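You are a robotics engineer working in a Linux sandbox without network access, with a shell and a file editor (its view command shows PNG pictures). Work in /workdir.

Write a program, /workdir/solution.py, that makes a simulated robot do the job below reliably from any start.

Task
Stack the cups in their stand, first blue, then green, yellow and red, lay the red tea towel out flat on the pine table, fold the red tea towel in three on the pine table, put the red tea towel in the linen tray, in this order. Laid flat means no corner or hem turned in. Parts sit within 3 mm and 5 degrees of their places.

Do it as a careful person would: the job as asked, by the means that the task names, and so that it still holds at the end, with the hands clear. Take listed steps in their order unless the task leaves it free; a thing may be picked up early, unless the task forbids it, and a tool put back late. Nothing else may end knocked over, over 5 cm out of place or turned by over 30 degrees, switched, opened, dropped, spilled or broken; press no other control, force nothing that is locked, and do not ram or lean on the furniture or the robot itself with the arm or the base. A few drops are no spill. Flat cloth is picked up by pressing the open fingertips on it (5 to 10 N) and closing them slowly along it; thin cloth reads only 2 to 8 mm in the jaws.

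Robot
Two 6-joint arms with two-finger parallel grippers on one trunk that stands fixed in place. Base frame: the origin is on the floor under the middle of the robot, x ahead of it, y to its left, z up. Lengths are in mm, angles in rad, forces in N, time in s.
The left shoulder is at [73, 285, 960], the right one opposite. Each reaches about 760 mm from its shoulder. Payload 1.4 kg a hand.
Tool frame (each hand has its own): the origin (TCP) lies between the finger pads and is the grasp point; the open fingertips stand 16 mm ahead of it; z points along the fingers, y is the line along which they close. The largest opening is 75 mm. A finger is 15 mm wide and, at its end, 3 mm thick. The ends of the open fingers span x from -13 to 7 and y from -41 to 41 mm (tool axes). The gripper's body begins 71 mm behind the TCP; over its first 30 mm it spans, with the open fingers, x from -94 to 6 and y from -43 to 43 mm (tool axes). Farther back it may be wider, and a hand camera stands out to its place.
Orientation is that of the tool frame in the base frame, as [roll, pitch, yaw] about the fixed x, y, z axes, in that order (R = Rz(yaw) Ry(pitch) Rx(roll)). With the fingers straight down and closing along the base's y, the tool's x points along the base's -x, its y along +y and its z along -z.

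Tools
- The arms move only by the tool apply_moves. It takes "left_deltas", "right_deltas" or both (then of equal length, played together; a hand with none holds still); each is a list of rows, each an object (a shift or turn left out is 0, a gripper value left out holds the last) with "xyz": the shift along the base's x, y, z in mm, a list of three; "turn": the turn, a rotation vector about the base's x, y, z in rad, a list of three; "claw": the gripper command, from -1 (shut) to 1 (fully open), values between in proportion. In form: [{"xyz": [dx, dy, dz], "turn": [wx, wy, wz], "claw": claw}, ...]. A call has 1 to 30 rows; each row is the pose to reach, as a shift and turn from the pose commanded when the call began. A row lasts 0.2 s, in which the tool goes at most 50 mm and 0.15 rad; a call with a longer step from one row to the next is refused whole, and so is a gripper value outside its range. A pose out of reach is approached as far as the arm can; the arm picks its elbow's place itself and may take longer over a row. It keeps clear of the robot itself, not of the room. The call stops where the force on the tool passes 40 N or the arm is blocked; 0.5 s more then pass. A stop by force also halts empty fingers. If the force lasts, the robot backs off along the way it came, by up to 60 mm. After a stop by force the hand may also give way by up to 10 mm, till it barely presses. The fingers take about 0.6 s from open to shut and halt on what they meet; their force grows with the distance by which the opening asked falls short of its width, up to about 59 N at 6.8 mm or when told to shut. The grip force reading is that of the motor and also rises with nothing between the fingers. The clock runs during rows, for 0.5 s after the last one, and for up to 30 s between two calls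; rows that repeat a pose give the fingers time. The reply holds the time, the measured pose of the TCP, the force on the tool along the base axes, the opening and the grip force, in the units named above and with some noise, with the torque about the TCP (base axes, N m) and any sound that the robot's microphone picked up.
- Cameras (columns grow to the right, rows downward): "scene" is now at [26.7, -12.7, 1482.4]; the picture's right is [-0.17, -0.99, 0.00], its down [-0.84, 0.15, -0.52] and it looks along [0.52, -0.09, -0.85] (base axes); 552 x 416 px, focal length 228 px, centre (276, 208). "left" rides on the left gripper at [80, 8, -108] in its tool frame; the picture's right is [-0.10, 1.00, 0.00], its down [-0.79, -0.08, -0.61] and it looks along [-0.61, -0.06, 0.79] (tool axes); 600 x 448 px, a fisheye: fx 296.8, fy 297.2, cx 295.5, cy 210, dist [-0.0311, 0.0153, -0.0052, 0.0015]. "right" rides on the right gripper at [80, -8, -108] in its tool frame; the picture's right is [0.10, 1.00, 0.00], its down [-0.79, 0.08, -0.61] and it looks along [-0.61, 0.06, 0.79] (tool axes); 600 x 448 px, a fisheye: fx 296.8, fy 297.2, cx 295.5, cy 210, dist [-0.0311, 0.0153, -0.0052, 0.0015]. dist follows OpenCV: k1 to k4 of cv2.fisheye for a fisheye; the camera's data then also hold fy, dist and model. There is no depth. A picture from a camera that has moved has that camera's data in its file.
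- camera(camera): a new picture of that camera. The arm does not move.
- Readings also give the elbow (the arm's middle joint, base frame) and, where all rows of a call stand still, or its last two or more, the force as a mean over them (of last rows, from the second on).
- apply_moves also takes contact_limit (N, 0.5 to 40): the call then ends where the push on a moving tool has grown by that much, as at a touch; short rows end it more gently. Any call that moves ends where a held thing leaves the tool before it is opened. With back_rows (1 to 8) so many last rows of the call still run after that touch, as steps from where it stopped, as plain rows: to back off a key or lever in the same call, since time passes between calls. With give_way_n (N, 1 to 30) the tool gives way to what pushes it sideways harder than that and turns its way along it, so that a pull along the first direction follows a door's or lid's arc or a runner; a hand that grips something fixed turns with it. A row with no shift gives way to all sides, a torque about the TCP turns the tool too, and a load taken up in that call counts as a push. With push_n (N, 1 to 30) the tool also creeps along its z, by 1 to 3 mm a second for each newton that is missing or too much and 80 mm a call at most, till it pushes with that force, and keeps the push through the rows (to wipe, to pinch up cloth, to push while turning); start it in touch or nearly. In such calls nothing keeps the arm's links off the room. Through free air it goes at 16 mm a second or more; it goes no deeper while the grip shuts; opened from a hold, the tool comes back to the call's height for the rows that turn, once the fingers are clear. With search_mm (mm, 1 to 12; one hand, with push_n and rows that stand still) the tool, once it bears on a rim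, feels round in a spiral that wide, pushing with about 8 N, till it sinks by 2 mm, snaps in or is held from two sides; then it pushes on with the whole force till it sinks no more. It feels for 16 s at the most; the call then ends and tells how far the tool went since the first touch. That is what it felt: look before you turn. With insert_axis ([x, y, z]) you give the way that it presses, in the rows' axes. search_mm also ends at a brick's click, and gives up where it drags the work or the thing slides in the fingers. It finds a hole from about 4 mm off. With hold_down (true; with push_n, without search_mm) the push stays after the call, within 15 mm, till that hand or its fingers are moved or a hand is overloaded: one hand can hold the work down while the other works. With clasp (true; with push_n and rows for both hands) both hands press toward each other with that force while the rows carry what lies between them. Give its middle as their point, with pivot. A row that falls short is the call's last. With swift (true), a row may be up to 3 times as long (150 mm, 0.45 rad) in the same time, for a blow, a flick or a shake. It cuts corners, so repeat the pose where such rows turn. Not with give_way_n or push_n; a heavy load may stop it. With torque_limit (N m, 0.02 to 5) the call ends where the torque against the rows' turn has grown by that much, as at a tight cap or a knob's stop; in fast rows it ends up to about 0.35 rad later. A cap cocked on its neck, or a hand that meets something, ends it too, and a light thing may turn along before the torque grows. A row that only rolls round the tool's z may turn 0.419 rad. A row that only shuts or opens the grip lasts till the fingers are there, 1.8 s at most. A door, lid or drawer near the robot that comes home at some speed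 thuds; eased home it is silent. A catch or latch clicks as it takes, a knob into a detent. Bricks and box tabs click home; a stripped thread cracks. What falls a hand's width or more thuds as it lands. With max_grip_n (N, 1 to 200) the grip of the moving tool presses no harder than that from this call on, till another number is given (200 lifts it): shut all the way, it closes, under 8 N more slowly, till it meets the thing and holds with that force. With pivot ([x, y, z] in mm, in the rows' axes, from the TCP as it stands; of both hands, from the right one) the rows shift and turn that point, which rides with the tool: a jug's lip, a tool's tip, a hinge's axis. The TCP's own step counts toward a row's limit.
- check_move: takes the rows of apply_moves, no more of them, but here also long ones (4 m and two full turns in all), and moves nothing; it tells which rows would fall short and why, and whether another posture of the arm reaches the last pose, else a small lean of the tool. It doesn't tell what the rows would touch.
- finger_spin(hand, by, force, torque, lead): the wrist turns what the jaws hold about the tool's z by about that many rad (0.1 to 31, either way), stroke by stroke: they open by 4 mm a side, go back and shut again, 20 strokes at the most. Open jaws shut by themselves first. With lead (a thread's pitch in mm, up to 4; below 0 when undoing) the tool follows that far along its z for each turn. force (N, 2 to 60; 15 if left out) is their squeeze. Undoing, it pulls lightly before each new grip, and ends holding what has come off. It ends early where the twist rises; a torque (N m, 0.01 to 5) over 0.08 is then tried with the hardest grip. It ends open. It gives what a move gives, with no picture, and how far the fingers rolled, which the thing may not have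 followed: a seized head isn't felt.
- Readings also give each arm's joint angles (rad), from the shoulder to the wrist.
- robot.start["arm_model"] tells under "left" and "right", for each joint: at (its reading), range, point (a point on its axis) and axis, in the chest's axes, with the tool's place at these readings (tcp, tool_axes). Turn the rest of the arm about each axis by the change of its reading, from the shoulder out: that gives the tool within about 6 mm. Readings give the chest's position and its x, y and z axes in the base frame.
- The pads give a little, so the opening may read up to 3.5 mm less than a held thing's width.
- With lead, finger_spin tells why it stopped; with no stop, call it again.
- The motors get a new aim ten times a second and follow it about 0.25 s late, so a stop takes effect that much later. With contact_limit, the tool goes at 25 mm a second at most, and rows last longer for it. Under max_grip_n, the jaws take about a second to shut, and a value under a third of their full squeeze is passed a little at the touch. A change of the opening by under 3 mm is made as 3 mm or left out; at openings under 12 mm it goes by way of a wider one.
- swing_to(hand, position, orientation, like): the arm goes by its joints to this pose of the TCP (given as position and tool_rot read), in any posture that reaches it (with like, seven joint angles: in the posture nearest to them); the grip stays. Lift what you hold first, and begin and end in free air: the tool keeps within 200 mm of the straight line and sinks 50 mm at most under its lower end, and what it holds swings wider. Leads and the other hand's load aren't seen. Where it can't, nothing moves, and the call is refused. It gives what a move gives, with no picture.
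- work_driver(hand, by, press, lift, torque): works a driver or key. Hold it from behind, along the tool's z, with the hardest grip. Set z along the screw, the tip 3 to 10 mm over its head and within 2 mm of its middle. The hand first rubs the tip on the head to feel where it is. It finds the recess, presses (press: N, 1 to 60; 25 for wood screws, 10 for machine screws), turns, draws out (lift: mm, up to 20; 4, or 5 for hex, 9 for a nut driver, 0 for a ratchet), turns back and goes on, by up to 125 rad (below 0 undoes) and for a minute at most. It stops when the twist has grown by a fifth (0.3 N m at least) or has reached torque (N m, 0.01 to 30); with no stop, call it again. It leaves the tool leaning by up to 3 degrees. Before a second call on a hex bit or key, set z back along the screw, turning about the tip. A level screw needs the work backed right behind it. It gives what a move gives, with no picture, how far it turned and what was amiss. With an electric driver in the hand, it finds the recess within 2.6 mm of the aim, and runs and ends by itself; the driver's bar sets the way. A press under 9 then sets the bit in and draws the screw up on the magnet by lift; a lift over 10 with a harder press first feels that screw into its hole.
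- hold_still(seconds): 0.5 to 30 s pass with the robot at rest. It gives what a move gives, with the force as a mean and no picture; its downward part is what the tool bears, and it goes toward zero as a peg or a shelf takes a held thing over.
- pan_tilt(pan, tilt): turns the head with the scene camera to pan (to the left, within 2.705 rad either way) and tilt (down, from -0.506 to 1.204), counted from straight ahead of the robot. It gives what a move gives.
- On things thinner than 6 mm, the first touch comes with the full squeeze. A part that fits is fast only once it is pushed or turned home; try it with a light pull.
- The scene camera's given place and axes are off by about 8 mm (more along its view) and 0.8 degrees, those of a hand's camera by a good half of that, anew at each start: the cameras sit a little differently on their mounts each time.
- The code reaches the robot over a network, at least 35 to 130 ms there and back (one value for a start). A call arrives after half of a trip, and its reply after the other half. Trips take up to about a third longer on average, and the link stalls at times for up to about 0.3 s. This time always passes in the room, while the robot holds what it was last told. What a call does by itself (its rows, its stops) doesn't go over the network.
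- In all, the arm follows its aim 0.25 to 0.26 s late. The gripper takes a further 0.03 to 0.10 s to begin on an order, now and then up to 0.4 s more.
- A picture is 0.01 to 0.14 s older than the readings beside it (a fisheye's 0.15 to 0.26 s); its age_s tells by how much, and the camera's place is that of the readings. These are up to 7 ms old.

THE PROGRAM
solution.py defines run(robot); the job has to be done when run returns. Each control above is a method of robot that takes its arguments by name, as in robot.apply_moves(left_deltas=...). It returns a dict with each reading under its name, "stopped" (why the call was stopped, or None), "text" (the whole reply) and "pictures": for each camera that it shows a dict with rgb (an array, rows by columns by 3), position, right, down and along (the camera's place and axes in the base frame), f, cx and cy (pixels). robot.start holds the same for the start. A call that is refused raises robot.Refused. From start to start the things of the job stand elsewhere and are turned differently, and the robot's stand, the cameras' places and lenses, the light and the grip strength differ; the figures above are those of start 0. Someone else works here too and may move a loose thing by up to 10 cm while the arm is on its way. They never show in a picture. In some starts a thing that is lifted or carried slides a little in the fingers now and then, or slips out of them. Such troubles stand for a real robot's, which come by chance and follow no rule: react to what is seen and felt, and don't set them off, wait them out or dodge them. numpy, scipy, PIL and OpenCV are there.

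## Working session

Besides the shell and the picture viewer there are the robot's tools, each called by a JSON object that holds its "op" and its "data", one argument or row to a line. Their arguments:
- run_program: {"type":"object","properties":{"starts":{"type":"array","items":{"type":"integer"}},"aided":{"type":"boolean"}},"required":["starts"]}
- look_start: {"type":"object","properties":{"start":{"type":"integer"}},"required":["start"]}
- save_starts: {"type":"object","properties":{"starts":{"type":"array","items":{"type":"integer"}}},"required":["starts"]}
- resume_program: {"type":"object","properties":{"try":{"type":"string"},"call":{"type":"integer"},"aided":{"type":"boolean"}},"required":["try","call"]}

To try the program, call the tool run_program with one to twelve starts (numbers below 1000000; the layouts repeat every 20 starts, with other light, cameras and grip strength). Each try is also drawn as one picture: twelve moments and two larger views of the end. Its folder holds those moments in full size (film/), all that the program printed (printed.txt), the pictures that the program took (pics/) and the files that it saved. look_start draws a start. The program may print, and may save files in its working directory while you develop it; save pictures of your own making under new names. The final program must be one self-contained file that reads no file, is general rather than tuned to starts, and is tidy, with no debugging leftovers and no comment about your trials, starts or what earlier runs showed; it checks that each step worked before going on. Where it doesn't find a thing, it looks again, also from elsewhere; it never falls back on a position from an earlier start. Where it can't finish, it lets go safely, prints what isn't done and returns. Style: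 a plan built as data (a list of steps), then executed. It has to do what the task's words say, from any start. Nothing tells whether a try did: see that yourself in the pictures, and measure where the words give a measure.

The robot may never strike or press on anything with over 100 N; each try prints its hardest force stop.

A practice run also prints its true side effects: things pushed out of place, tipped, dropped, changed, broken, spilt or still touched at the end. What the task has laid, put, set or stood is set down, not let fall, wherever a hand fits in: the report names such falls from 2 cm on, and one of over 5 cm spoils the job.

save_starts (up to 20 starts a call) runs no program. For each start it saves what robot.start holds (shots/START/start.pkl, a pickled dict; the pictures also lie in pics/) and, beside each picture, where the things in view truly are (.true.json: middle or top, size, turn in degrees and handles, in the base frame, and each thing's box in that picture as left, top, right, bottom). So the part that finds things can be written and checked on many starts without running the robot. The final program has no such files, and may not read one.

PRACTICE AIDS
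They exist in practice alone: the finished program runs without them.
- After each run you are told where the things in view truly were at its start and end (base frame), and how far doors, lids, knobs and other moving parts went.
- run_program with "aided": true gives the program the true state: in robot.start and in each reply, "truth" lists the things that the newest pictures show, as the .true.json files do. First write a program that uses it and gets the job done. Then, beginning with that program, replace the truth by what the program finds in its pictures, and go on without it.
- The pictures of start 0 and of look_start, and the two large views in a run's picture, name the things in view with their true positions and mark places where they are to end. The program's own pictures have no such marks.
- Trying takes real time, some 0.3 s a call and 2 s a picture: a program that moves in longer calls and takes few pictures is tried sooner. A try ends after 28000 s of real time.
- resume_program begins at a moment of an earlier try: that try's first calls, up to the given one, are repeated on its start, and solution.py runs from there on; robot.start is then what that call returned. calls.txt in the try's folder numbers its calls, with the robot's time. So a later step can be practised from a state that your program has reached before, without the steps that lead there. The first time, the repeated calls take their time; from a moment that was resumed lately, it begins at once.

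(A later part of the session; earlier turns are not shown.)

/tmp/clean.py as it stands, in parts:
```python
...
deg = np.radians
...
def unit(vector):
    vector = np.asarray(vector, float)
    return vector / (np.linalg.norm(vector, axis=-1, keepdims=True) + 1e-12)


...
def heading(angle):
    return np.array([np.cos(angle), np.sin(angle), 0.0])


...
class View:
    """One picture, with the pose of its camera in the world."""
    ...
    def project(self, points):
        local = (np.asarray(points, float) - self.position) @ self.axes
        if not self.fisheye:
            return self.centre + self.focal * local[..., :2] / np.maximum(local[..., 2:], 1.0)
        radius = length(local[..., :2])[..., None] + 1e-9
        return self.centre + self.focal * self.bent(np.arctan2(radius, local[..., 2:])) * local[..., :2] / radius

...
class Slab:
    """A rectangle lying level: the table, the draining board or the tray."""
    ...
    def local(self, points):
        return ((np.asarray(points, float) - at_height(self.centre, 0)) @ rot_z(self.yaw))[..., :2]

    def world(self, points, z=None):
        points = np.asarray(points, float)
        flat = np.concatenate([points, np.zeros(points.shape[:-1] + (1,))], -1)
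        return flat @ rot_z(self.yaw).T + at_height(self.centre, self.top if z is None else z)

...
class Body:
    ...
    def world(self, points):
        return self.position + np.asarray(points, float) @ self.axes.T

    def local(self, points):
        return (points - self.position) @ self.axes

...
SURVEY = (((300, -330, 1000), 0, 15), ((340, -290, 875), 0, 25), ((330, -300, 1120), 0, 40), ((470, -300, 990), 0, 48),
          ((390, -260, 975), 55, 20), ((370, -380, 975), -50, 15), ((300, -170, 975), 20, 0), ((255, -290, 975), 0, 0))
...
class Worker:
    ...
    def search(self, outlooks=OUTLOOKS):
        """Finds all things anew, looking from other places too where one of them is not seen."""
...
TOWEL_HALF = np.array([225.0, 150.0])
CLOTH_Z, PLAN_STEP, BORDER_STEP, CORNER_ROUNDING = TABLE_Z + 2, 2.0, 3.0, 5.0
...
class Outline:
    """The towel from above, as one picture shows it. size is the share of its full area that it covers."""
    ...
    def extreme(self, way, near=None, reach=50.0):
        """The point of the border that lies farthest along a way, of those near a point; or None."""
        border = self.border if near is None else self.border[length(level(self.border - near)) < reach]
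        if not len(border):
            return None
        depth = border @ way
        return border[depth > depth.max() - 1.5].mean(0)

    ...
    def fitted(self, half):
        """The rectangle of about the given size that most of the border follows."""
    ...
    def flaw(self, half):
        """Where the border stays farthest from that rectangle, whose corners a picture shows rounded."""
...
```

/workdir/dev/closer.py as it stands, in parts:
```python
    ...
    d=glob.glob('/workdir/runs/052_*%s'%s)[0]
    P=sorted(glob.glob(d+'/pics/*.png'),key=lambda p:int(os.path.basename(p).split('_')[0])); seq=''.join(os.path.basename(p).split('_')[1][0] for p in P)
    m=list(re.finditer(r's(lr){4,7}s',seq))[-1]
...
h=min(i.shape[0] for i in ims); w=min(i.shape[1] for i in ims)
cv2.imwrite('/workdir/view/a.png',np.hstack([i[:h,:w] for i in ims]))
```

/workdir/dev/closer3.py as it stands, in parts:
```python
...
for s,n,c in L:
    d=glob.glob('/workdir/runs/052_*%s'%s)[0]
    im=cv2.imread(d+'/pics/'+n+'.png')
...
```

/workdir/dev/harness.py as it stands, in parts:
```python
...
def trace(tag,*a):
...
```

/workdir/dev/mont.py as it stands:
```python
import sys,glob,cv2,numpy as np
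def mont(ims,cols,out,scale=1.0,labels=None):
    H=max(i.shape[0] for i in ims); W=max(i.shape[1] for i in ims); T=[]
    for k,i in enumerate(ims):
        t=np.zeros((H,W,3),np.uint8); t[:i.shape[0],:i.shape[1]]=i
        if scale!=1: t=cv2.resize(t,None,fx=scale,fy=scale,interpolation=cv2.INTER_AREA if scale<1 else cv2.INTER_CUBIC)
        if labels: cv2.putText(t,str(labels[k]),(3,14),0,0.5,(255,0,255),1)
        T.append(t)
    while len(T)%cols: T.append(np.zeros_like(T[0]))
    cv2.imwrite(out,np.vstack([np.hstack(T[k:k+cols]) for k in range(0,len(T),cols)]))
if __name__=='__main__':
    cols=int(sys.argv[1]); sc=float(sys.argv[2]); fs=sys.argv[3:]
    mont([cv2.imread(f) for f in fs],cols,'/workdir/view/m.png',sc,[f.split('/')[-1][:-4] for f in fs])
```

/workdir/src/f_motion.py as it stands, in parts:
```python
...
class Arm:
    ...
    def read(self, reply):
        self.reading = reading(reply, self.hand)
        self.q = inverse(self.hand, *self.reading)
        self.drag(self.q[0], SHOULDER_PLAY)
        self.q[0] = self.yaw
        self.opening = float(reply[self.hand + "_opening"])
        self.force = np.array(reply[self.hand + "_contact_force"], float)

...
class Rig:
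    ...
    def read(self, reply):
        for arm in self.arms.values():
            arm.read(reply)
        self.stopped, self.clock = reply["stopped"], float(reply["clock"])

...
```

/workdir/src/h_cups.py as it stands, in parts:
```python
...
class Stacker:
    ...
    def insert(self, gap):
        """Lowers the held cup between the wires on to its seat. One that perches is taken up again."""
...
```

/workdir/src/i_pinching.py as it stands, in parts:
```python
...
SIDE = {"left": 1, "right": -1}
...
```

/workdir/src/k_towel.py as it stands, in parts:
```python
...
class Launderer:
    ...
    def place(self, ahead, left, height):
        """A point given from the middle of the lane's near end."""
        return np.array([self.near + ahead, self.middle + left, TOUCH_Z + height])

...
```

```bash
cd /workdir && cat > dev/flat052.py <<'E'
import sys,re,os; sys.path.insert(0,'/workdir/dev')
from load import *
def view_of(p):
    J=json.load(open(p[:-3]+'json')); J['rgb']=cv2.imread(p)[...,::-1].copy(); return View(os.path.basename(p).split('_')[1][:-4],J)
AREA=Slab(np.array([530.,30.]),0.,np.array([290.,360.]),CLOTH_Z)
if __name__=='__main__':
    out={}
    for d in sorted(glob.glob('/workdir/runs/052_*')):
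        clock={int(l.split()[0]):float(l.split()[1]) for l in open(d+'/calls.txt')}
        P=sorted(glob.glob(d+'/pics/*scene.png'),key=lambda p:int(os.path.basename(p).split('_')[0])); s=[]
        for p in P:
            n=int(os.path.basename(p).split('_')[0])
            if clock.get(n,0)<200: continue
            o=Outline(view_of(p),AREA)
            if o.size>0.86:
                f=o.flaw(TOWEL_HALF); l=o.fitted(TOWEL_HALF).local(f.place)
                s.append('%d@%.0f:%.2f/%.1f(%d,%d)'%(n,clock.get(n,0),o.size,f.gap,*l)); out[d[-3:],n]=p
        print(d[-3:],'  '.join(s),flush=True)
    pickle.dump(out,open('/workdir/dev/flat052.pkl','wb'))
E
time python3 dev/flat052.py
```

```text
220 260@551:0.93/15.8(218,-143)  277@600:0.90/41.9(219,-144)  278@600:0.90/44.2(219,-144)  315@672:0.94/15.7(-218,136)  323@680:0.95/9.2(208,144)  339@720:0.94/9.6(-218,136)  340@722:0.94/8.8(-218,136)
221 627@1500:0.93/7.9(209,143)  628@1506:0.93/7.1(209,143)
223 629@1322:0.87/24.9(214,-139)  682@1448:0.87/27.5(215,-140)  736@1573:0.88/21.6(216,-141)  752@1612:0.86/47.2(218,-131)  753@1619:0.86/47.9(218,-131)  790@1684:0.91/10.0(-216,126)  791@1686:0.91/9.6(-216,126)
224 338@783:0.93/26.5(218,136)  355@830:0.89/55.6(219,143)  356@831:0.89/56.0(219,143)  395@920:0.94/17.5(218,140)  411@955:0.88/32.0(217,143)  419@970:0.90/21.9(206,142)  473@1102:0.93/26.4(218,132)  489@1146:0.94/22.2(217,143)  497@1171:0.94/22.1(218,140)  631@1498:0.93/23.7(218,140)  647@1543:0.87/63.6(219,135)  648@1546:0.87/62.9(219,135)  684@1620:0.93/19.9(218,132)  700@1663:0.88/58.9(218,136)  701@1665:0.88/59.6(218,136)  738@1749:0.93/13.0(218,132)  754@1788:0.90/36.9(214,142)  762@1807:0.90/43.3(217,143)  763@1809:0.90/43.1(214,142)  800@1891:0.94/10.0(217,143)  816@1912:0.93/11.2(217,143)  824@1937:0.94/9.9(217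,143)  840@1976:0.94/8.8(217,143)  841@1980:0.94/8.8(217,143)
225 302@681:0.93/15.1(-219,-132)  303@687:0.93/16.6(-219,-132)
226 
228 364@794:0.96/20.4(219,-145)  380@838:0.92/43.5(215,-145)  381@840:0.92/42.7(215,-145)  417@916:0.96/22.5(220,-145)  433@961:0.92/43.9(219,-144)  434@962:0.92/44.3(220,-145)  469@1049:0.97/18.1(214,-146)  485@1094:0.93/37.0(212,-144)  493@1113:0.93/35.2(212,-144)  621@1411:0.96/19.6(-221,146)  629@1435:0.97/7.4(221,133)  630@1436:0.97/5.9(221,133)
232 306@673:0.97/13.5(-208,145)  314@686:0.97/11.4(-220,54)  315@692:0.97/10.8(-220,58)
233 297@657:0.90/24.0(217,-122)  302@669:0.90/21.7(216,-117)  303@670:0.90/23.9(217,-122)  308@687:0.90/24.0(217,-122)  309@693:0.90/24.6(217,-122)  347@786:0.90/15.6(215,-116)  352@799:0.90/17.1(215,-116)  353@808:0.90/16.6(215,-116)  358@822:0.90/16.5(215,-116)  359@822:0.90/16.6(215,-116)  398@915:0.90/15.8(216,-117)  403@922:0.90/15.7(164,-140)  408@932:0.90/15.2(215,-116)  413@947:0.90/15.7(160,-140)  414@949:0.90/15.5(164,-140)
235 305@649:0.95/11.2(-219,-132)  306@649:0.95/11.2(-219,-132)
238 319@701:0.98/17.0(205,-147)  336@728:0.98/12.8(189,-147)  344@740:0.98/8.9(213,147)  345@747:0.98/8.3(213,147)
239 506@1176:0.94/13.9(168,144)  515@1197:0.94/11.9(219,115)  523@1218:0.89/20.3(-202,139)  528@1235:0.89/20.7(-202,139)  529@1240:0.89/21.7(-207,140)  741@1795:0.92/38.8(160,144)  749@1810:0.95/15.1(159,145)  754@1828:0.95/17.0(159,145)  759@1840:0.95/16.8(159,145)  760@1841:0.95/17.0(159,145)  1159@2871:0.96/8.4(220,130)  1160@2872:0.96/9.0(220,130)
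real	0m16.768s
user	0m16.196s
sys	0m0.849s
```

```bash
cd /workdir && wc -l runs/052_*224/calls.txt && tail -3 runs/052_*224/calls.txt && ls runs/052_*224/pics | sort -n | tail -4 && cat > dev/mendpics.py <<'E'
import sys,re,os; sys.path.insert(0,'/workdir/dev')
from flat052 import *
def plan(v,c,h,s,z=743.):
    xs=np.arange(c[0]+h,c[0]-h,-1/s); ys=np.arange(c[1]+h,c[1]-h,-1/s)
    g=np.dstack([*np.meshgrid(xs,ys,indexing='ij'),np.full((len(xs),len(ys)),z)])
    px=v.project(g).astype(np.float32)
    im=cv2.remap(np.ascontiguousarray(v.rgb[...,::-1]),px[...,0],px[...,1],cv2.INTER_CUBIC)
    return np.clip(im*(215/np.percentile(im,97)),0,255).astype(np.uint8)
if __name__=='__main__':
  rows=[]
  for a in sys.argv[1:]:
    s,n0,n1=a.split(':'); d=glob.glob('/workdir/runs/052_*%s'%s)[0]
    P=sorted(glob.glob(d+'/pics/*.png'),key=lambda p:int(os.path.basename(p).split('_')[0]))
    P=[p for p in P if int(n0)<=int(os.path.basename(p).split('_')[0])<=int(n1)][:5]
    o=Outline(view_of(P[0]),AREA); f=o.flaw(TOWEL_HALF); c=f.place-30*unit(f.place-o.points.mean(0))
    row=[]
    for p in P:
        im=plan(view_of(p),c,85,1.9); cv2.putText(im,s+' '+os.path.basename(p)[:-4]+' x%d'%f.place[0],(3,14),0,0.5,(255,255,0),1); row.append(im)
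    while len(row)<5: row.append(0*row[0])
    rows.append(np.hstack(row))
  cv2.imwrite('/workdir/view/a.png',np.vstack(rows))
E
python3 dev/mendpics.py 220:260:277 224:338:355 224:395:411 224:631:647 228:364:380 228:417:433
```

```text
856 runs/052_start224/calls.txt
854 2004.3 s apply_moves
855 2007.2 s apply_moves
856 2007.3 s camera
891_scene.json
891_scene.png
899_scene.json
899_scene.pngTraceback (most recent call last):
  File "/workdir/dev/mendpics.py", line 21, in <module>
    cv2.imwrite('/workdir/view/a.png',np.vstack(rows))
                                      ~~~~~~~~~^^^^^^
    return _nx.concatenate(arrs, 0, dtype=dtype, casting=casting)
           ~~~~~~~~~~~~~~~^^^^^^^^^^^^^^^^^^^^^^^^^^^^^^^^^^^^^^^
ValueError: all the input array dimensions except for the concatenation axis must match exactly, but along dimension 1, the array at index 0 has size 1615 and the array at index 4 has size 1620
```

View /workdir/view/a.png

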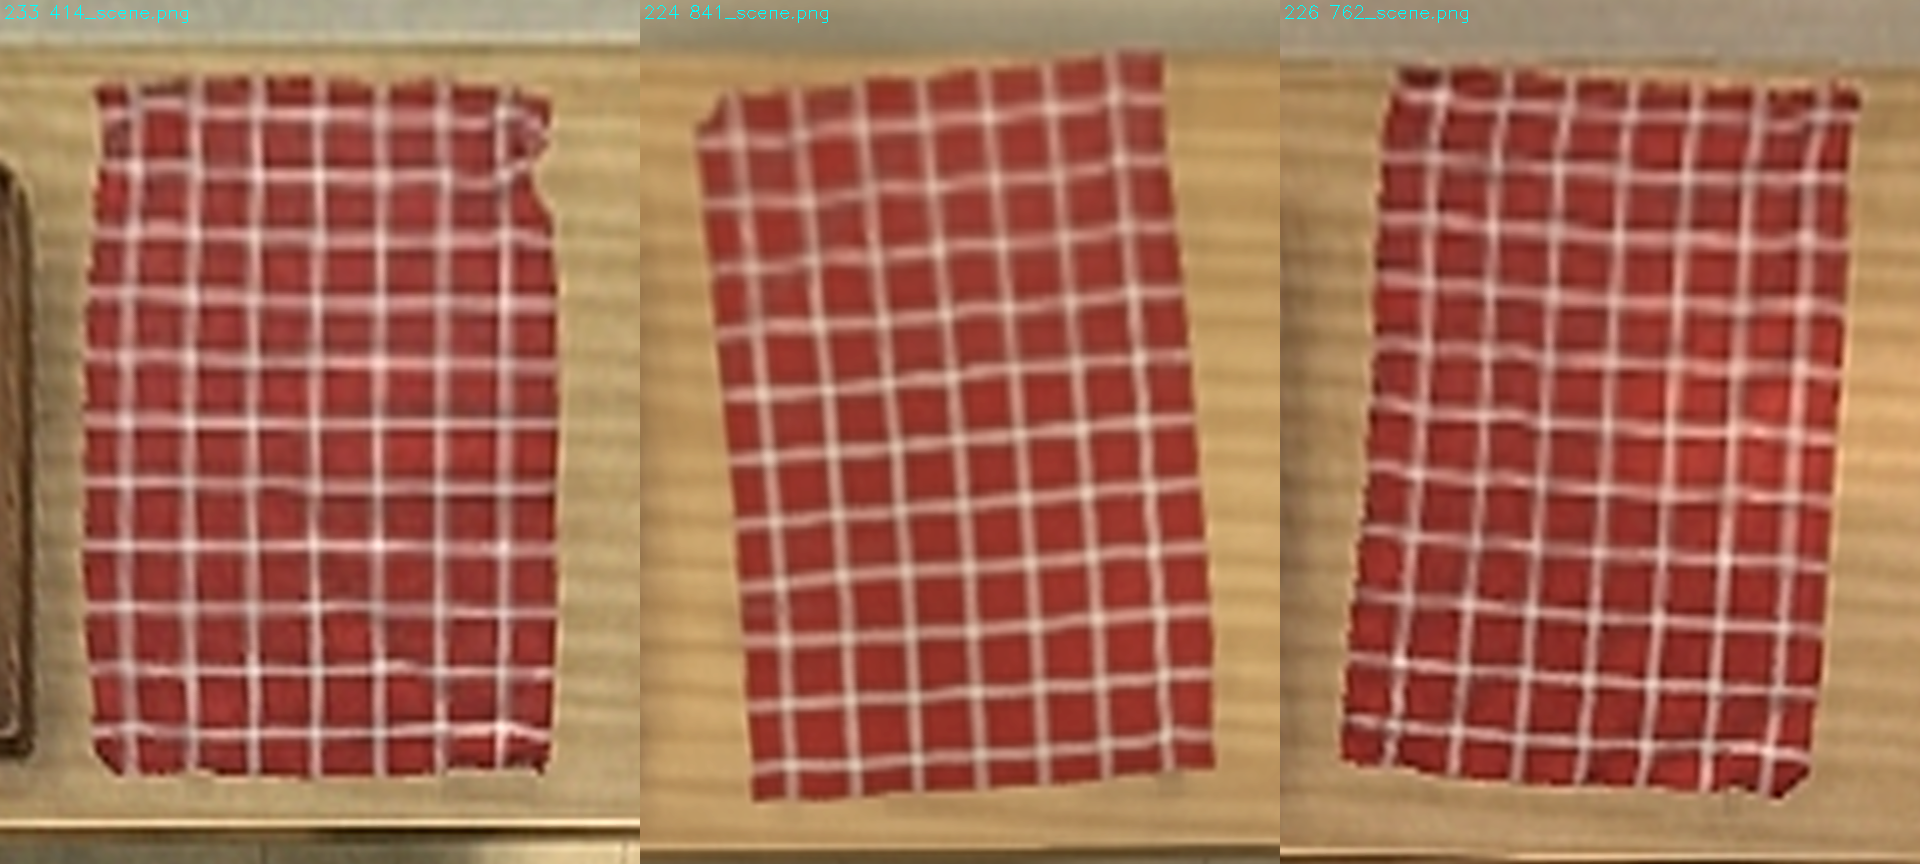

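```bash
cd /workdir && sed -i 's/im=plan(view_of(p),c,85,1.9);/im=plan(view_of(p),c,85,1.9)[:320,:320].copy();/' dev/mendpics.py && python3 dev/mendpics.py 220:260:277 224:338:355 224:395:411 224:631:647 228:364:380 228:417:433
```

```text
(no output)
```

View /workdir/view/a.png

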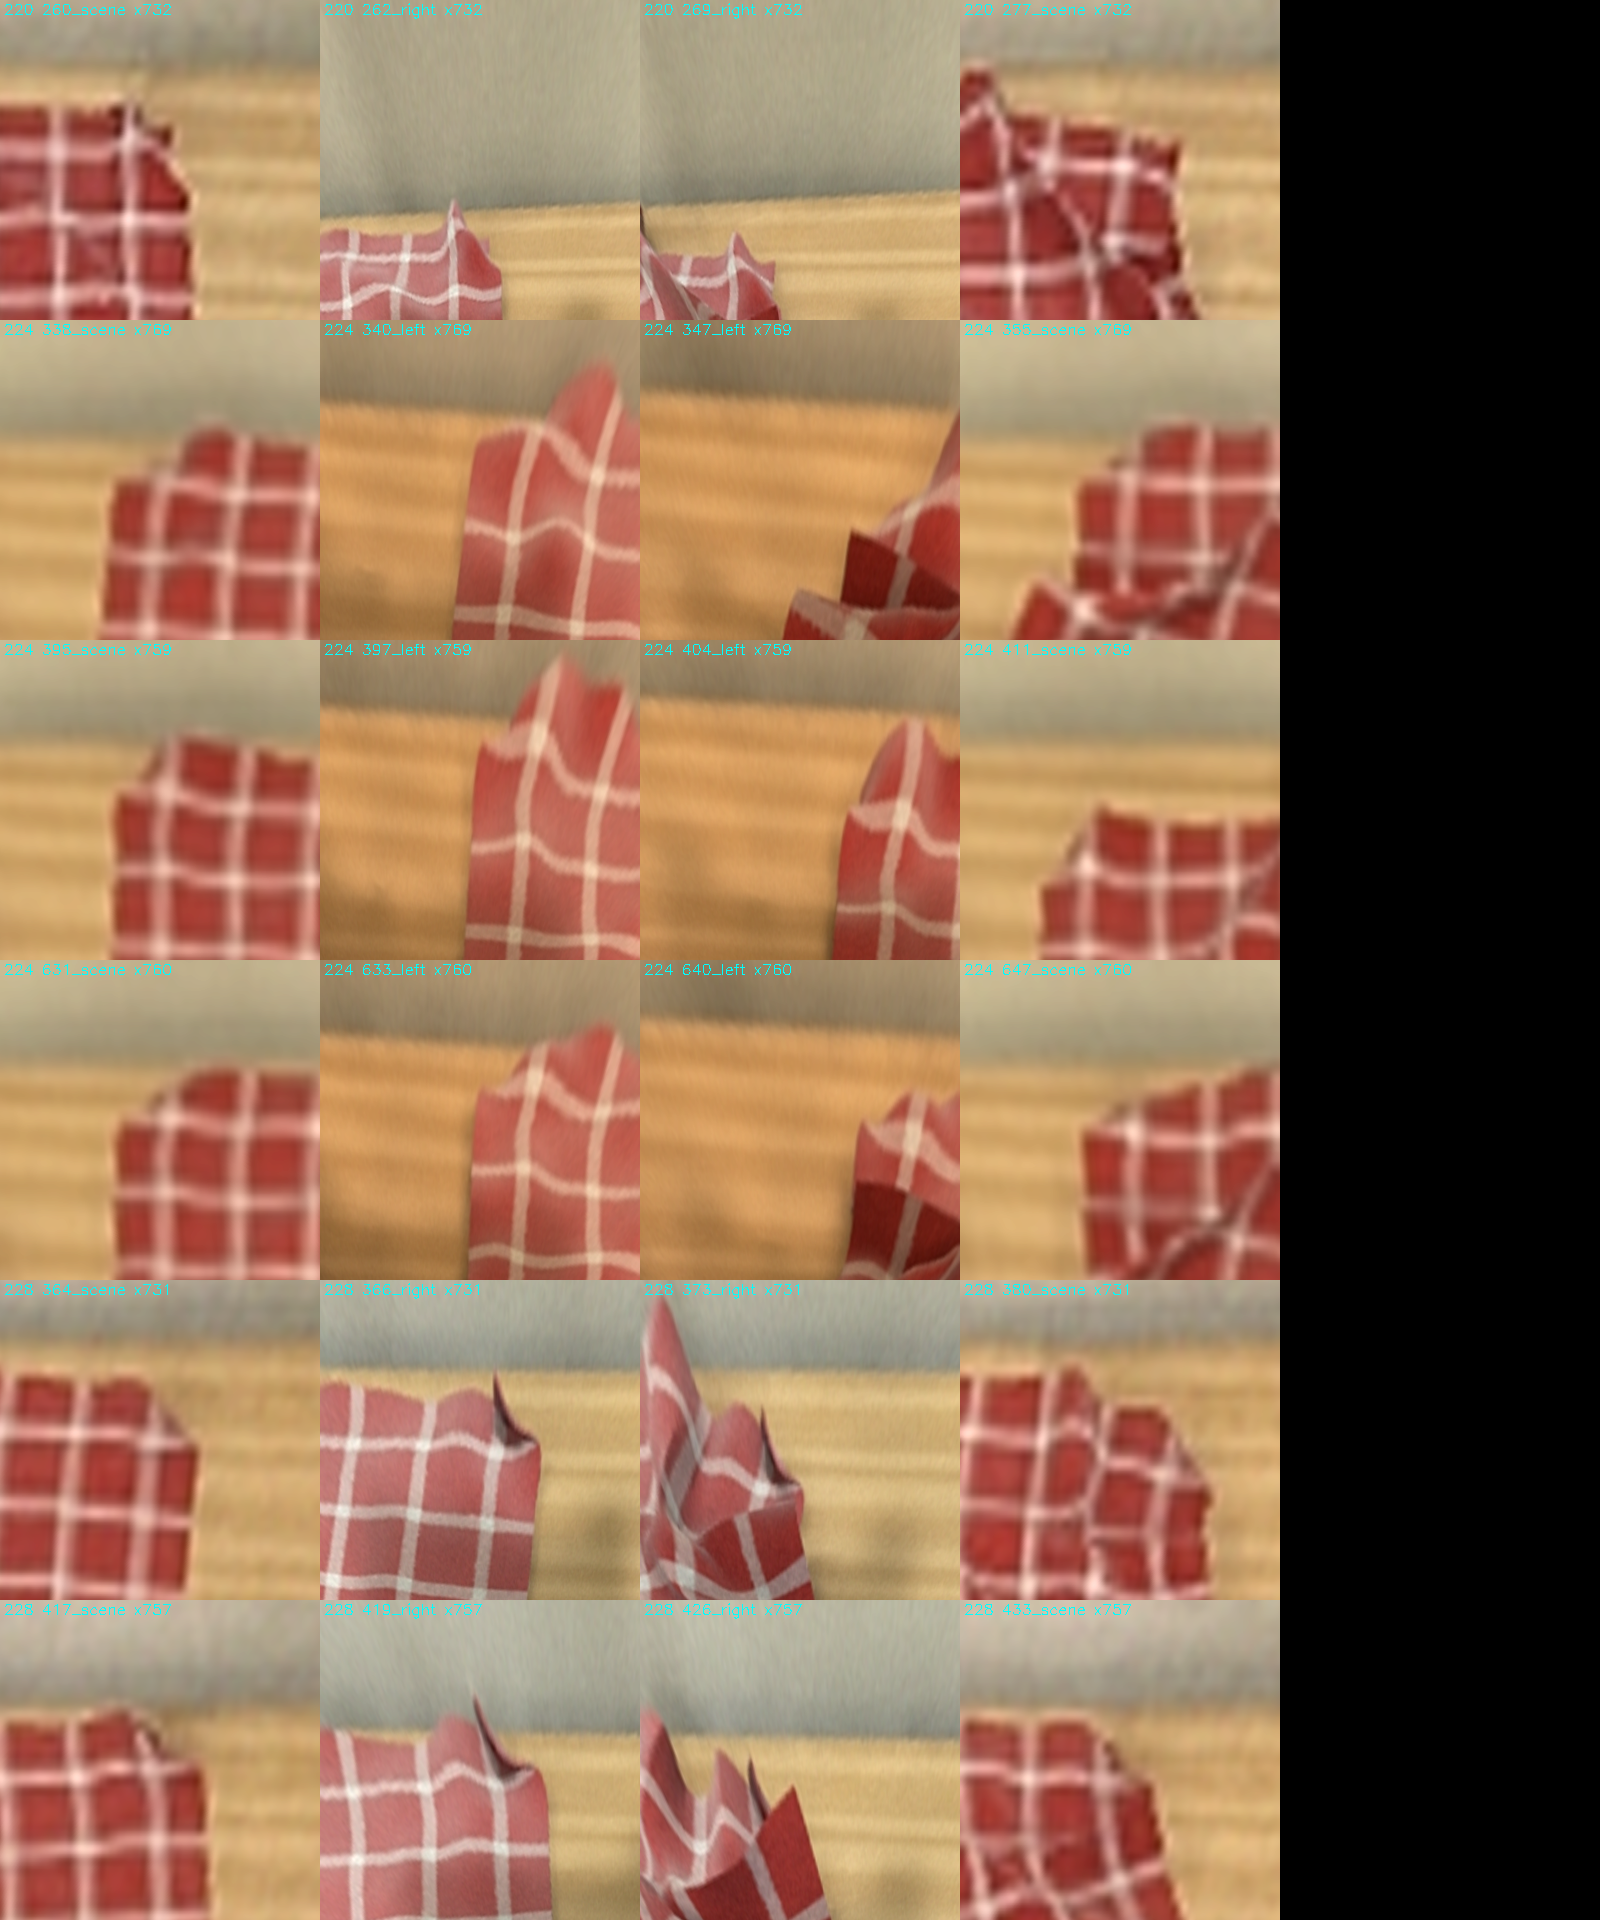

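```bash
cd /workdir && cat > dev/prepinch.py <<'E'
import sys,re,os; sys.path.insert(0,'/workdir/dev')
from mendpics import *
# hand pictures taken before the last two-handed pinch preceding each listed survey
ims=[]
for a in sys.argv[1:]:
    s,hand,ns=a.split(':'); d=glob.glob('/workdir/runs/052_*%s'%s)[0]
    P=sorted(glob.glob(d+'/pics/*.png'),key=lambda p:int(os.path.basename(p).split('_')[0])); N=[int(os.path.basename(p).split('_')[0]) for p in P]
    for n in map(int,ns.split(',')):
        k=max(i for i,p in enumerate(P) if N[i]<n and hand in os.path.basename(p))
        j=max(i for i in range(k) if 'scene' in P[i])
        o=Outline(view_of(P[j]),AREA); tip=o.extreme(heading(deg(45)*SIDE[hand])); c=tip-25*heading(deg(45)*SIDE[hand])
        im=plan(view_of(P[k]),c,60,2.0)[:236,:236].copy(); cv2.putText(im,'%s %d before'%(s,N[k]),(3,14),0,0.5,(255,255,0),1)
        v=view_of(P[N.index(n)]); o=Outline(v,AREA); tip=o.fitted(TOWEL_HALF); tip=tip.world(tip.half*[1,SIDE[hand]]); c=tip-35*heading(deg(45)*SIDE[hand])
        im2=plan(v,c,60,2.0)[:236,:236].copy(); cv2.putText(im2,'%d after x%d'%(n,tip[0]),(3,14),0,0.5,(255,255,0),1)
        ims.append(np.hstack([im,im2,np.zeros((236,6,3),np.uint8)]))
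while len(ims)%4: ims.append(0*ims[0])
cv2.imwrite('/workdir/view/a.png',np.vstack([np.hstack(ims[i:i+4]) for i in range(0,len(ims),4)]))
E
python3 dev/prepinch.py 224:left:338,395,473,631,684,738,800 220:right:260,315 228:right:364,417,469,621 233:right:297,347,398 223:right:629,682,736,790 239:left:506,741,1159
```

```text
(no output)
```

View /workdir/view/a.png

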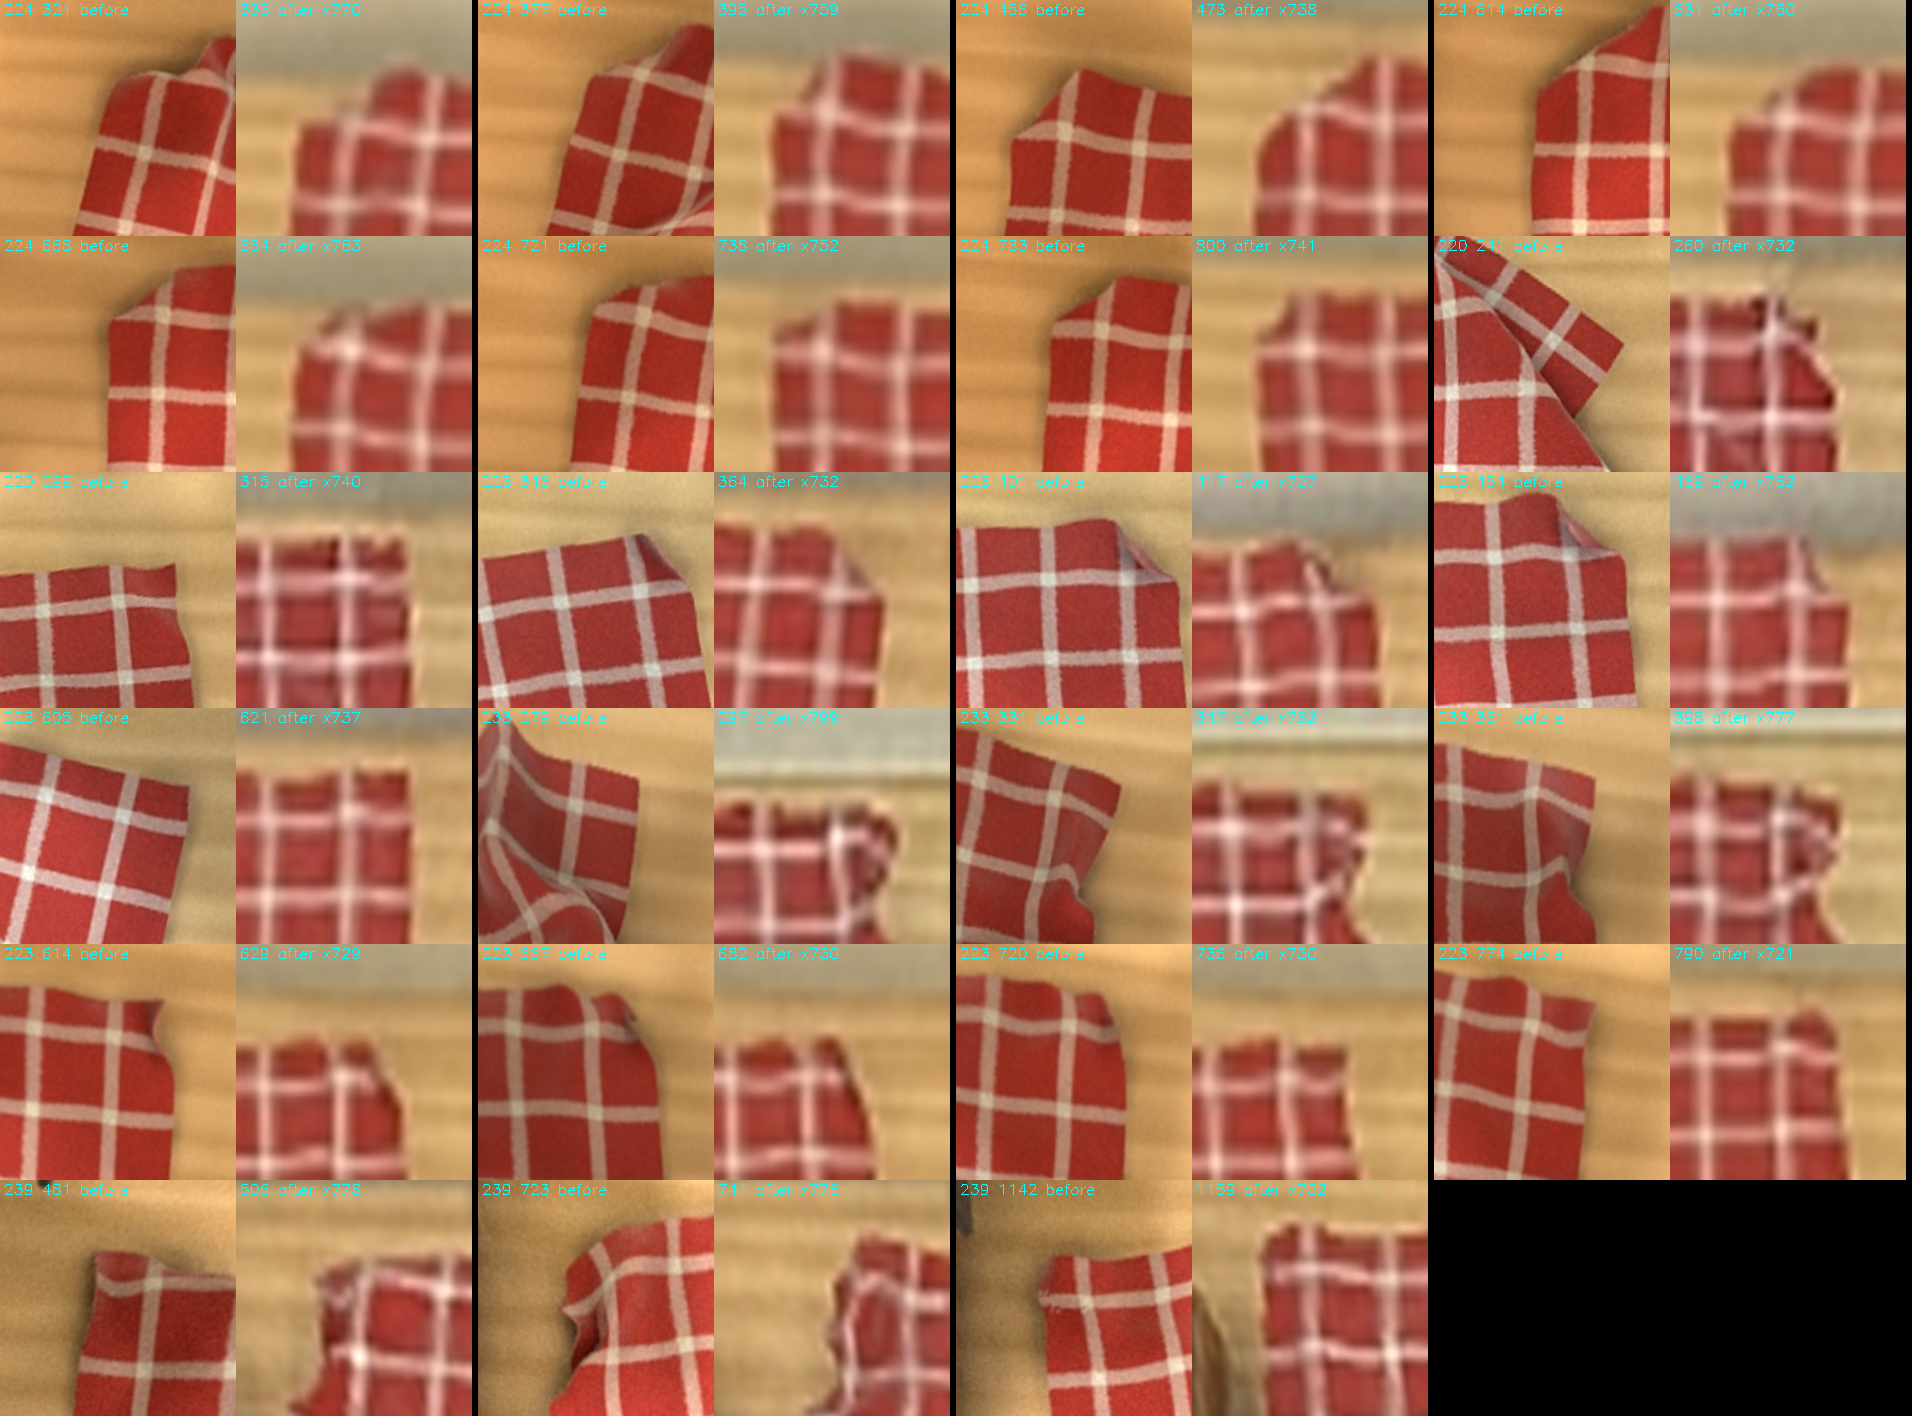

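```bash
cd /workdir && grep -l " MEND " runs/*/trace.txt | tr '\n' ' '; echo; grep -h " MEND " runs/05*/trace.txt | head -3; grep -h " SURVEY " runs/051*/trace.txt | head -2; cat > dev/mendstat.py <<'E'
import glob,re,numpy as np
for f in sorted(glob.glob('/workdir/runs/0[45]*/trace.txt')):
    L=open(f).read().splitlines(); out=[]
    def gap(l):
        m=re.search(r'SURVEY (\S+) \[.*?\] (\S+)',l); return float(m[1]),float(m[2])
    for i,l in enumerate(L):
        m=re.search(r' MEND (\w+) \[\s*(\S+)\s+(\S+)\s*\] (\S+) (\S+) (\S+)',l)
        if not m: continue
        j=next((k for k in range(i,len(L)) if ' SURVEY ' in L[k]),None); b=max(k for k in range(i) if ' SURVEY ' in L[k])
        if j is None: continue
        tags=[x.split()[2] for x in L[i+1:j] if len(x.split())>2]
        kind='slip' if 'SLIP' in tags else 'brush' if 'brushed' in tags else 'inout' if tags.count('wiped')==2 else 'out' if 'angle' in tags else 'taut'
        try: out.append('%s%s %s %.0f>%.0f'%('F' if float(m[2])>0 else 'n',m[1][0],kind,gap(L[b])[1],gap(L[j])[1]))
        except Exception: pass
    if out: print(f.split('/')[-2],' | '.join(out))
E
python3 dev/mendstat.py; cat dev/state.py
```

```text
runs/039_start142/trace.txt runs/039_start143/trace.txt runs/039_start144/trace.txt runs/039_start146/trace.txt runs/039_start148/trace.txt runs/039_start149/trace.txt runs/039_start150/trace.txt runs/039_start151/trace.txt runs/042_start153/trace.txt runs/042_start156/trace.txt runs/042_start158/trace.txt runs/042_start159/trace.txt runs/042_start163/trace.txt runs/042_start171/trace.txt runs/048_start182/trace.txt runs/048_start184/trace.txt runs/048_start185/trace.txt runs/048_start186/trace.txt runs/048_start188/trace.txt runs/048_start190/trace.txt runs/048_start193/trace.txt runs/048_start197/trace.txt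 runs/048_start199/trace.txt runs/050_start193/trace.txt runs/051_start207/trace.txt runs/051_start214/trace.txt runs/051_start216/trace.txt runs/051_start219/trace.txt 
260 561s MEND left [1. 1.] 21.62 41.19 False
268 583s MEND left [-1.  1.] 22.78 8.0 True
259 576s MEND left [1. 1.] 19.78 62.6 0
241 444s SURVEY 0.19 [164.1 235.8] 170.42 95.97 lane 68.0 TRUE 0.19 top 810 [[491,53,741],[443,-92,742],[469,-147,761],[581,-9,741]] sides [153  64 179 109]
253 476s SURVEY 0.22 [240.5 192.2] 175.21 93.85 lane 68.0 TRUE 0.22 top 827 [[473,97,741],[625,55,742],[702,133,741],[586,108,741]] sides [158 110 119 114]
050_start193 Fl taut 17>18 | nl slip 18>18
051_start207 Fl taut 15>17 | Fr taut 17>11 | Fr taut 11>11 | Fr taut 11>12 | Fr slip 12>13 | nl brush 14>9
051_start214 Fl out 32>20 | Fl slip 20>20 | Fl out 21>14 | Fl taut 14>16 | Fl out 16>15 | Fl slip 15>13
051_start216 Fr inout 12>6
051_start219 nl brush 10>10 | nl inout 10>12 | nl brush 12>8
import sys; sys.path.insert(0,'/workdir/dev')
from load import *
def _unplain(x):
    if isinstance(x,tuple) and len(x)==2 and isinstance(x[0],str) and x[0] in('Body','Slab','Cup'): return globals()[x[0]](**x[1])
    if isinstance(x,dict): return {k:_unplain(v) for k,v in x.items()}
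    return x
def worker_at(run,call):
    class R: start=pickle.load(open('/workdir/shots/0/start.pkl','rb'))
    w=Worker(R); st=pickle.load(open('/workdir/runs/%s/states.pkl'%run,'rb'))[call]
    w.rig.calibration.__dict__.update(st['cal'])
    for h in HANDS: w.arms[h].__dict__.update(st['arms'][h])
    room=_unplain(st['room']); w.room=Room(room['table']); w.room.__dict__.update(room); w.room.heap[st['heap'][:2]]=st['heap'][2]
    return w
```

```bash
cd /workdir && for r in 048_start184 048_start188 042_start156 039_start144; do grep -h -A0 " MEND \| SURVEY " runs/$r/trace.txt | grep -B1 -A1 MEND | cut -c1-150 | head -8; echo; done; sed -i "s/runs\/0\[45\]\*/runs\/0[345]*/; s/(\\\\S+) (\\\\S+) (\\\\S+)',l)/(\\\\S+)',l)/" dev/mendstat.py; python3 dev/mendstat.py; ls runs/048_start193 runs/051_start214; cat dev/fake2.py | head -40
```

```text
--
543 1130s MEND right [ 1. -1.] 31.08 90.0
--
--
--
552 1149s MEND left [-1.  1.] 21.81 152.01
--
--

--
356 754s MEND left [-1.  1.] 15.62 90.0
--

--
290 656s MEND left [-1.  1.] 23.03 90.0
--
--
--
299 674s MEND right [ 1. -1.] 18.5 90.0
--
--

--
637 1477s MEND right [ 1. -1.] 31.01 168.38

039_start142 Fr taut 10>11 | nl taut 13>12 | nl taut 12>13 | Fr taut 13>8
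039_start143 Fl taut 26>27 | Fl taut 27>14 | Fl taut 14>7
039_start146 nl slip 10>18 | Fr inout 25>13
039_start148 Fl taut 14>8 | Fl slip 8>9
039_start149 Fl taut 11>5
039_start150 nr inout 15>12 | nr taut 12>11 | nr taut 11>10 | nr taut 10>10
039_start151 nl taut 39>33 | nl taut 33>26 | nl inout 26>26 | nl inout 26>27
042_start153 Fl slip 12>11
042_start156 nl taut 18>14 | Fr slip 14>13 | nl taut 11>13 | Fr taut 13>10
042_start158 Fr taut 16>8
042_start159 Fr slip 10>12
042_start163 Fr taut 17>14 | Fr taut 14>11
042_start171 Fl taut 19>9
048_start182 Fr inout 31>19 | nl inout 19>20 | nl inout 20>21 | nl inout 21>19 | nl taut 18>17 | Fr taut 17>12 | nl inout 12>12 | nl inout 12>11
048_start184 Fr taut 26>17 | nl inout 17>17 | Fr taut 17>16 | nl inout 16>17 | Fr taut 20>26 | Fl taut 26>21 | Fl taut 21>21 | Fl slip 21>21
048_start185 Fl inout 21>19 | Fl inout 19>41 | Fl inout 18>16 | Fl inout 16>16 | Fl inout 16>14 | Fl inout 14>16
048_start186 Fr inout 22>23 | Fr inout 23>17 | Fr taut 17>17 | nl inout 17>15 | Fr taut 26>14 | Fr taut 14>13 | Fr taut 13>14 | Fr slip 14>14 | Fr inout 14>13
048_start188 nl slip 11>11
048_start190 Fr taut 13>8
048_start193 Fl slip 16>17 | Fl slip 18>18 | Fl slip 26>25
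048_start197 nl taut 23>18 | nl slip 18>49
048_start199 Fr slip 15>15
050_start193 Fl taut 17>18 | nl slip 18>18
051_start207 Fl taut 15>17 | Fr taut 17>11 | Fr taut 11>11 | Fr taut 11>12 | Fr slip 12>13 | nl brush 14>9
051_start214 Fl out 32>20 | Fl slip 20>20 | Fl out 21>14 | Fl taut 14>16 | Fl out 16>15 | Fl slip 15>13
051_start216 Fr inout 12>6
051_start219 nl brush 10>10 | nl inout 10>12 | nl brush 12>8
runs/048_start193:
cal2.pkl
calls.txt
film
film.png
log.pk2
pics
printed.txt
solution.py
states.pkl
t032_see.jpg
t039_see.jpg
t043_see.jpg
t051_see.jpg
t055_see.jpg
t057_see.jpg
t063_both.jpg
t065_both.jpg
t067_both.jpg
t070_side.jpg
t072_side.jpg
t082_see.jpg
t090_see.jpg
t094_see.jpg
t096_see.jpg
t104_both.jpg
t108_side.jpg
t119_see.jpg
t121_see.jpg
t127_both.jpg
t131_side.jpg
t142_see.jpg
t150_see.jpg
t154_see.jpg
t156_see.jpg
t162_both.jpg
t164_both.jpg
t169_side.jpg
trace.txt

runs/051_start214:
cal2.pkl
calls.txt
film
film.png
log.pk2
pics
printed.txt
solution.py
states.pkl
t032_see.jpg
t039_see.jpg
t043_see.jpg
t045_see.jpg
t052_both.jpg
t054_both.jpg
t060_side.jpg
t065_side.jpg
t078_see.jpg
t085_see.jpg
t089_see.jpg
t091_see.jpg
t099_both.jpg
t103_side.jpg
t114_see.jpg
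t137_see.jpg
t139_see.jpg
t147_see.jpg
t151_see.jpg
t153_see.jpg
t160_both.jpg
t163_side.jpg
t173_see.jpg
t180_see.jpg
t184_see.jpg
t186_see.jpg
t193_both.jpg
t199_side.jpg
trace.txt
# fake2.py dx dy [standX standY (from the table's centre)] : towel chain on perfect arms with made-up outlines
import sys; sys.path.insert(0,'/workdir/dev')
from fake import *
import cv2,time
dx,dy=float(sys.argv[1]),float(sys.argv[2])
def poly(pts,area):
    o=S.Outline.__new__(S.Outline); o.grid=area.grid(2.0); m=np.zeros(o.grid.shape[:2],np.uint8)
    idx=(area.local(np.c_[pts,np.zeros(len(pts))])+area.half)/2; cv2.fillPoly(m,[np.round(idx[:,::-1]).astype(np.int32)],1)
    o.mask=m>0; o.size=m.sum()*4/135000; o.points=o.grid[o.mask]; o.border=o.trace_border(); return o
R=lambda a,b,c,d:[(a,c),(b,c),(b,d),(a,d)]
def seq(L):
    n=L.near; f=max(190,470-n); c=min(205,425-n)
    return [R(150,290,-60,100),[(160,30),(260,70),(380,-40),(260,-60)],[(80,-100),(200,-30),(300,150),(200,120)],[(c,-125),(c+178,116),(c+107,312),(c-165,325)],R(20,590-n,-150,150),[(15,-146),(457,-146),(457,110),(420,146),(15,146)],[(15,-110),(50,-146),(457,-146),(457,146),(15,146)],R(12,462,-150,150),R(12,462,-150,150),R(f-150,f,-150,150),R(f-150,f,-150,150),R(62,362,290-L.middle+L.room.table.centre[1],440-L.middle+L.room.table.centre[1])]+[R(a,b,290-L.middle+L.room.table.centre[1],440-L.middle+L.room.table.centre[1]) for a,b in ((90,362),(58,362))]
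cur=[None,0]
def outline(L,view,area):
    cur[0]=np.array(seq(L)[cur[1]],float)+[L.near,L.middle]; cur[1]+=1
    return poly(cur[0],area)
S.Launderer.outline=outline; S.Launderer.sharpen=lambda L,h,c,d:setattr(c,"angle",2.3) or True; S.Worker.follow_stock=lambda *a:None
_st=S.Pincher.stretch
S.Pincher.stretch=lambda s,most:_st(s,470 if most>400 else 205)
old=S.Launderer.__init__
def init(L,w):
    old(L,w); r=w.room; d=np.array([dx,dy]); r.table.centre+=d; r.tray.centre+=d; r.board.centre+=d; r.stand.position[:2]+=d
    if len(sys.argv)>3: r.stand.position[:2]=r.table.centre+[float(sys.argv[3]),float(sys.argv[4])]
    r.cups={c:S.Cup(r.stand.position+[0,0,6+39*k],S.rot_z(np.pi+0.3)) for k,c in enumerate(S.CUP_CHROMA)}
S.Launderer.__init__=init
t=time.time(); S.run(Fake('013_start12',27,lambda s:[[0,0,0]]*4)); print('cpu',time.time()-t)
print(''.join(l[:130].rstrip()+'\n' for l in open('trace.txt') if any(k in l for k in ("TROUBLE","DONE","Error",'SLIP','FAIL','PINCH','DO ','wiped'))),open('trace.txt').read().splitlines()[-1][:20])
```

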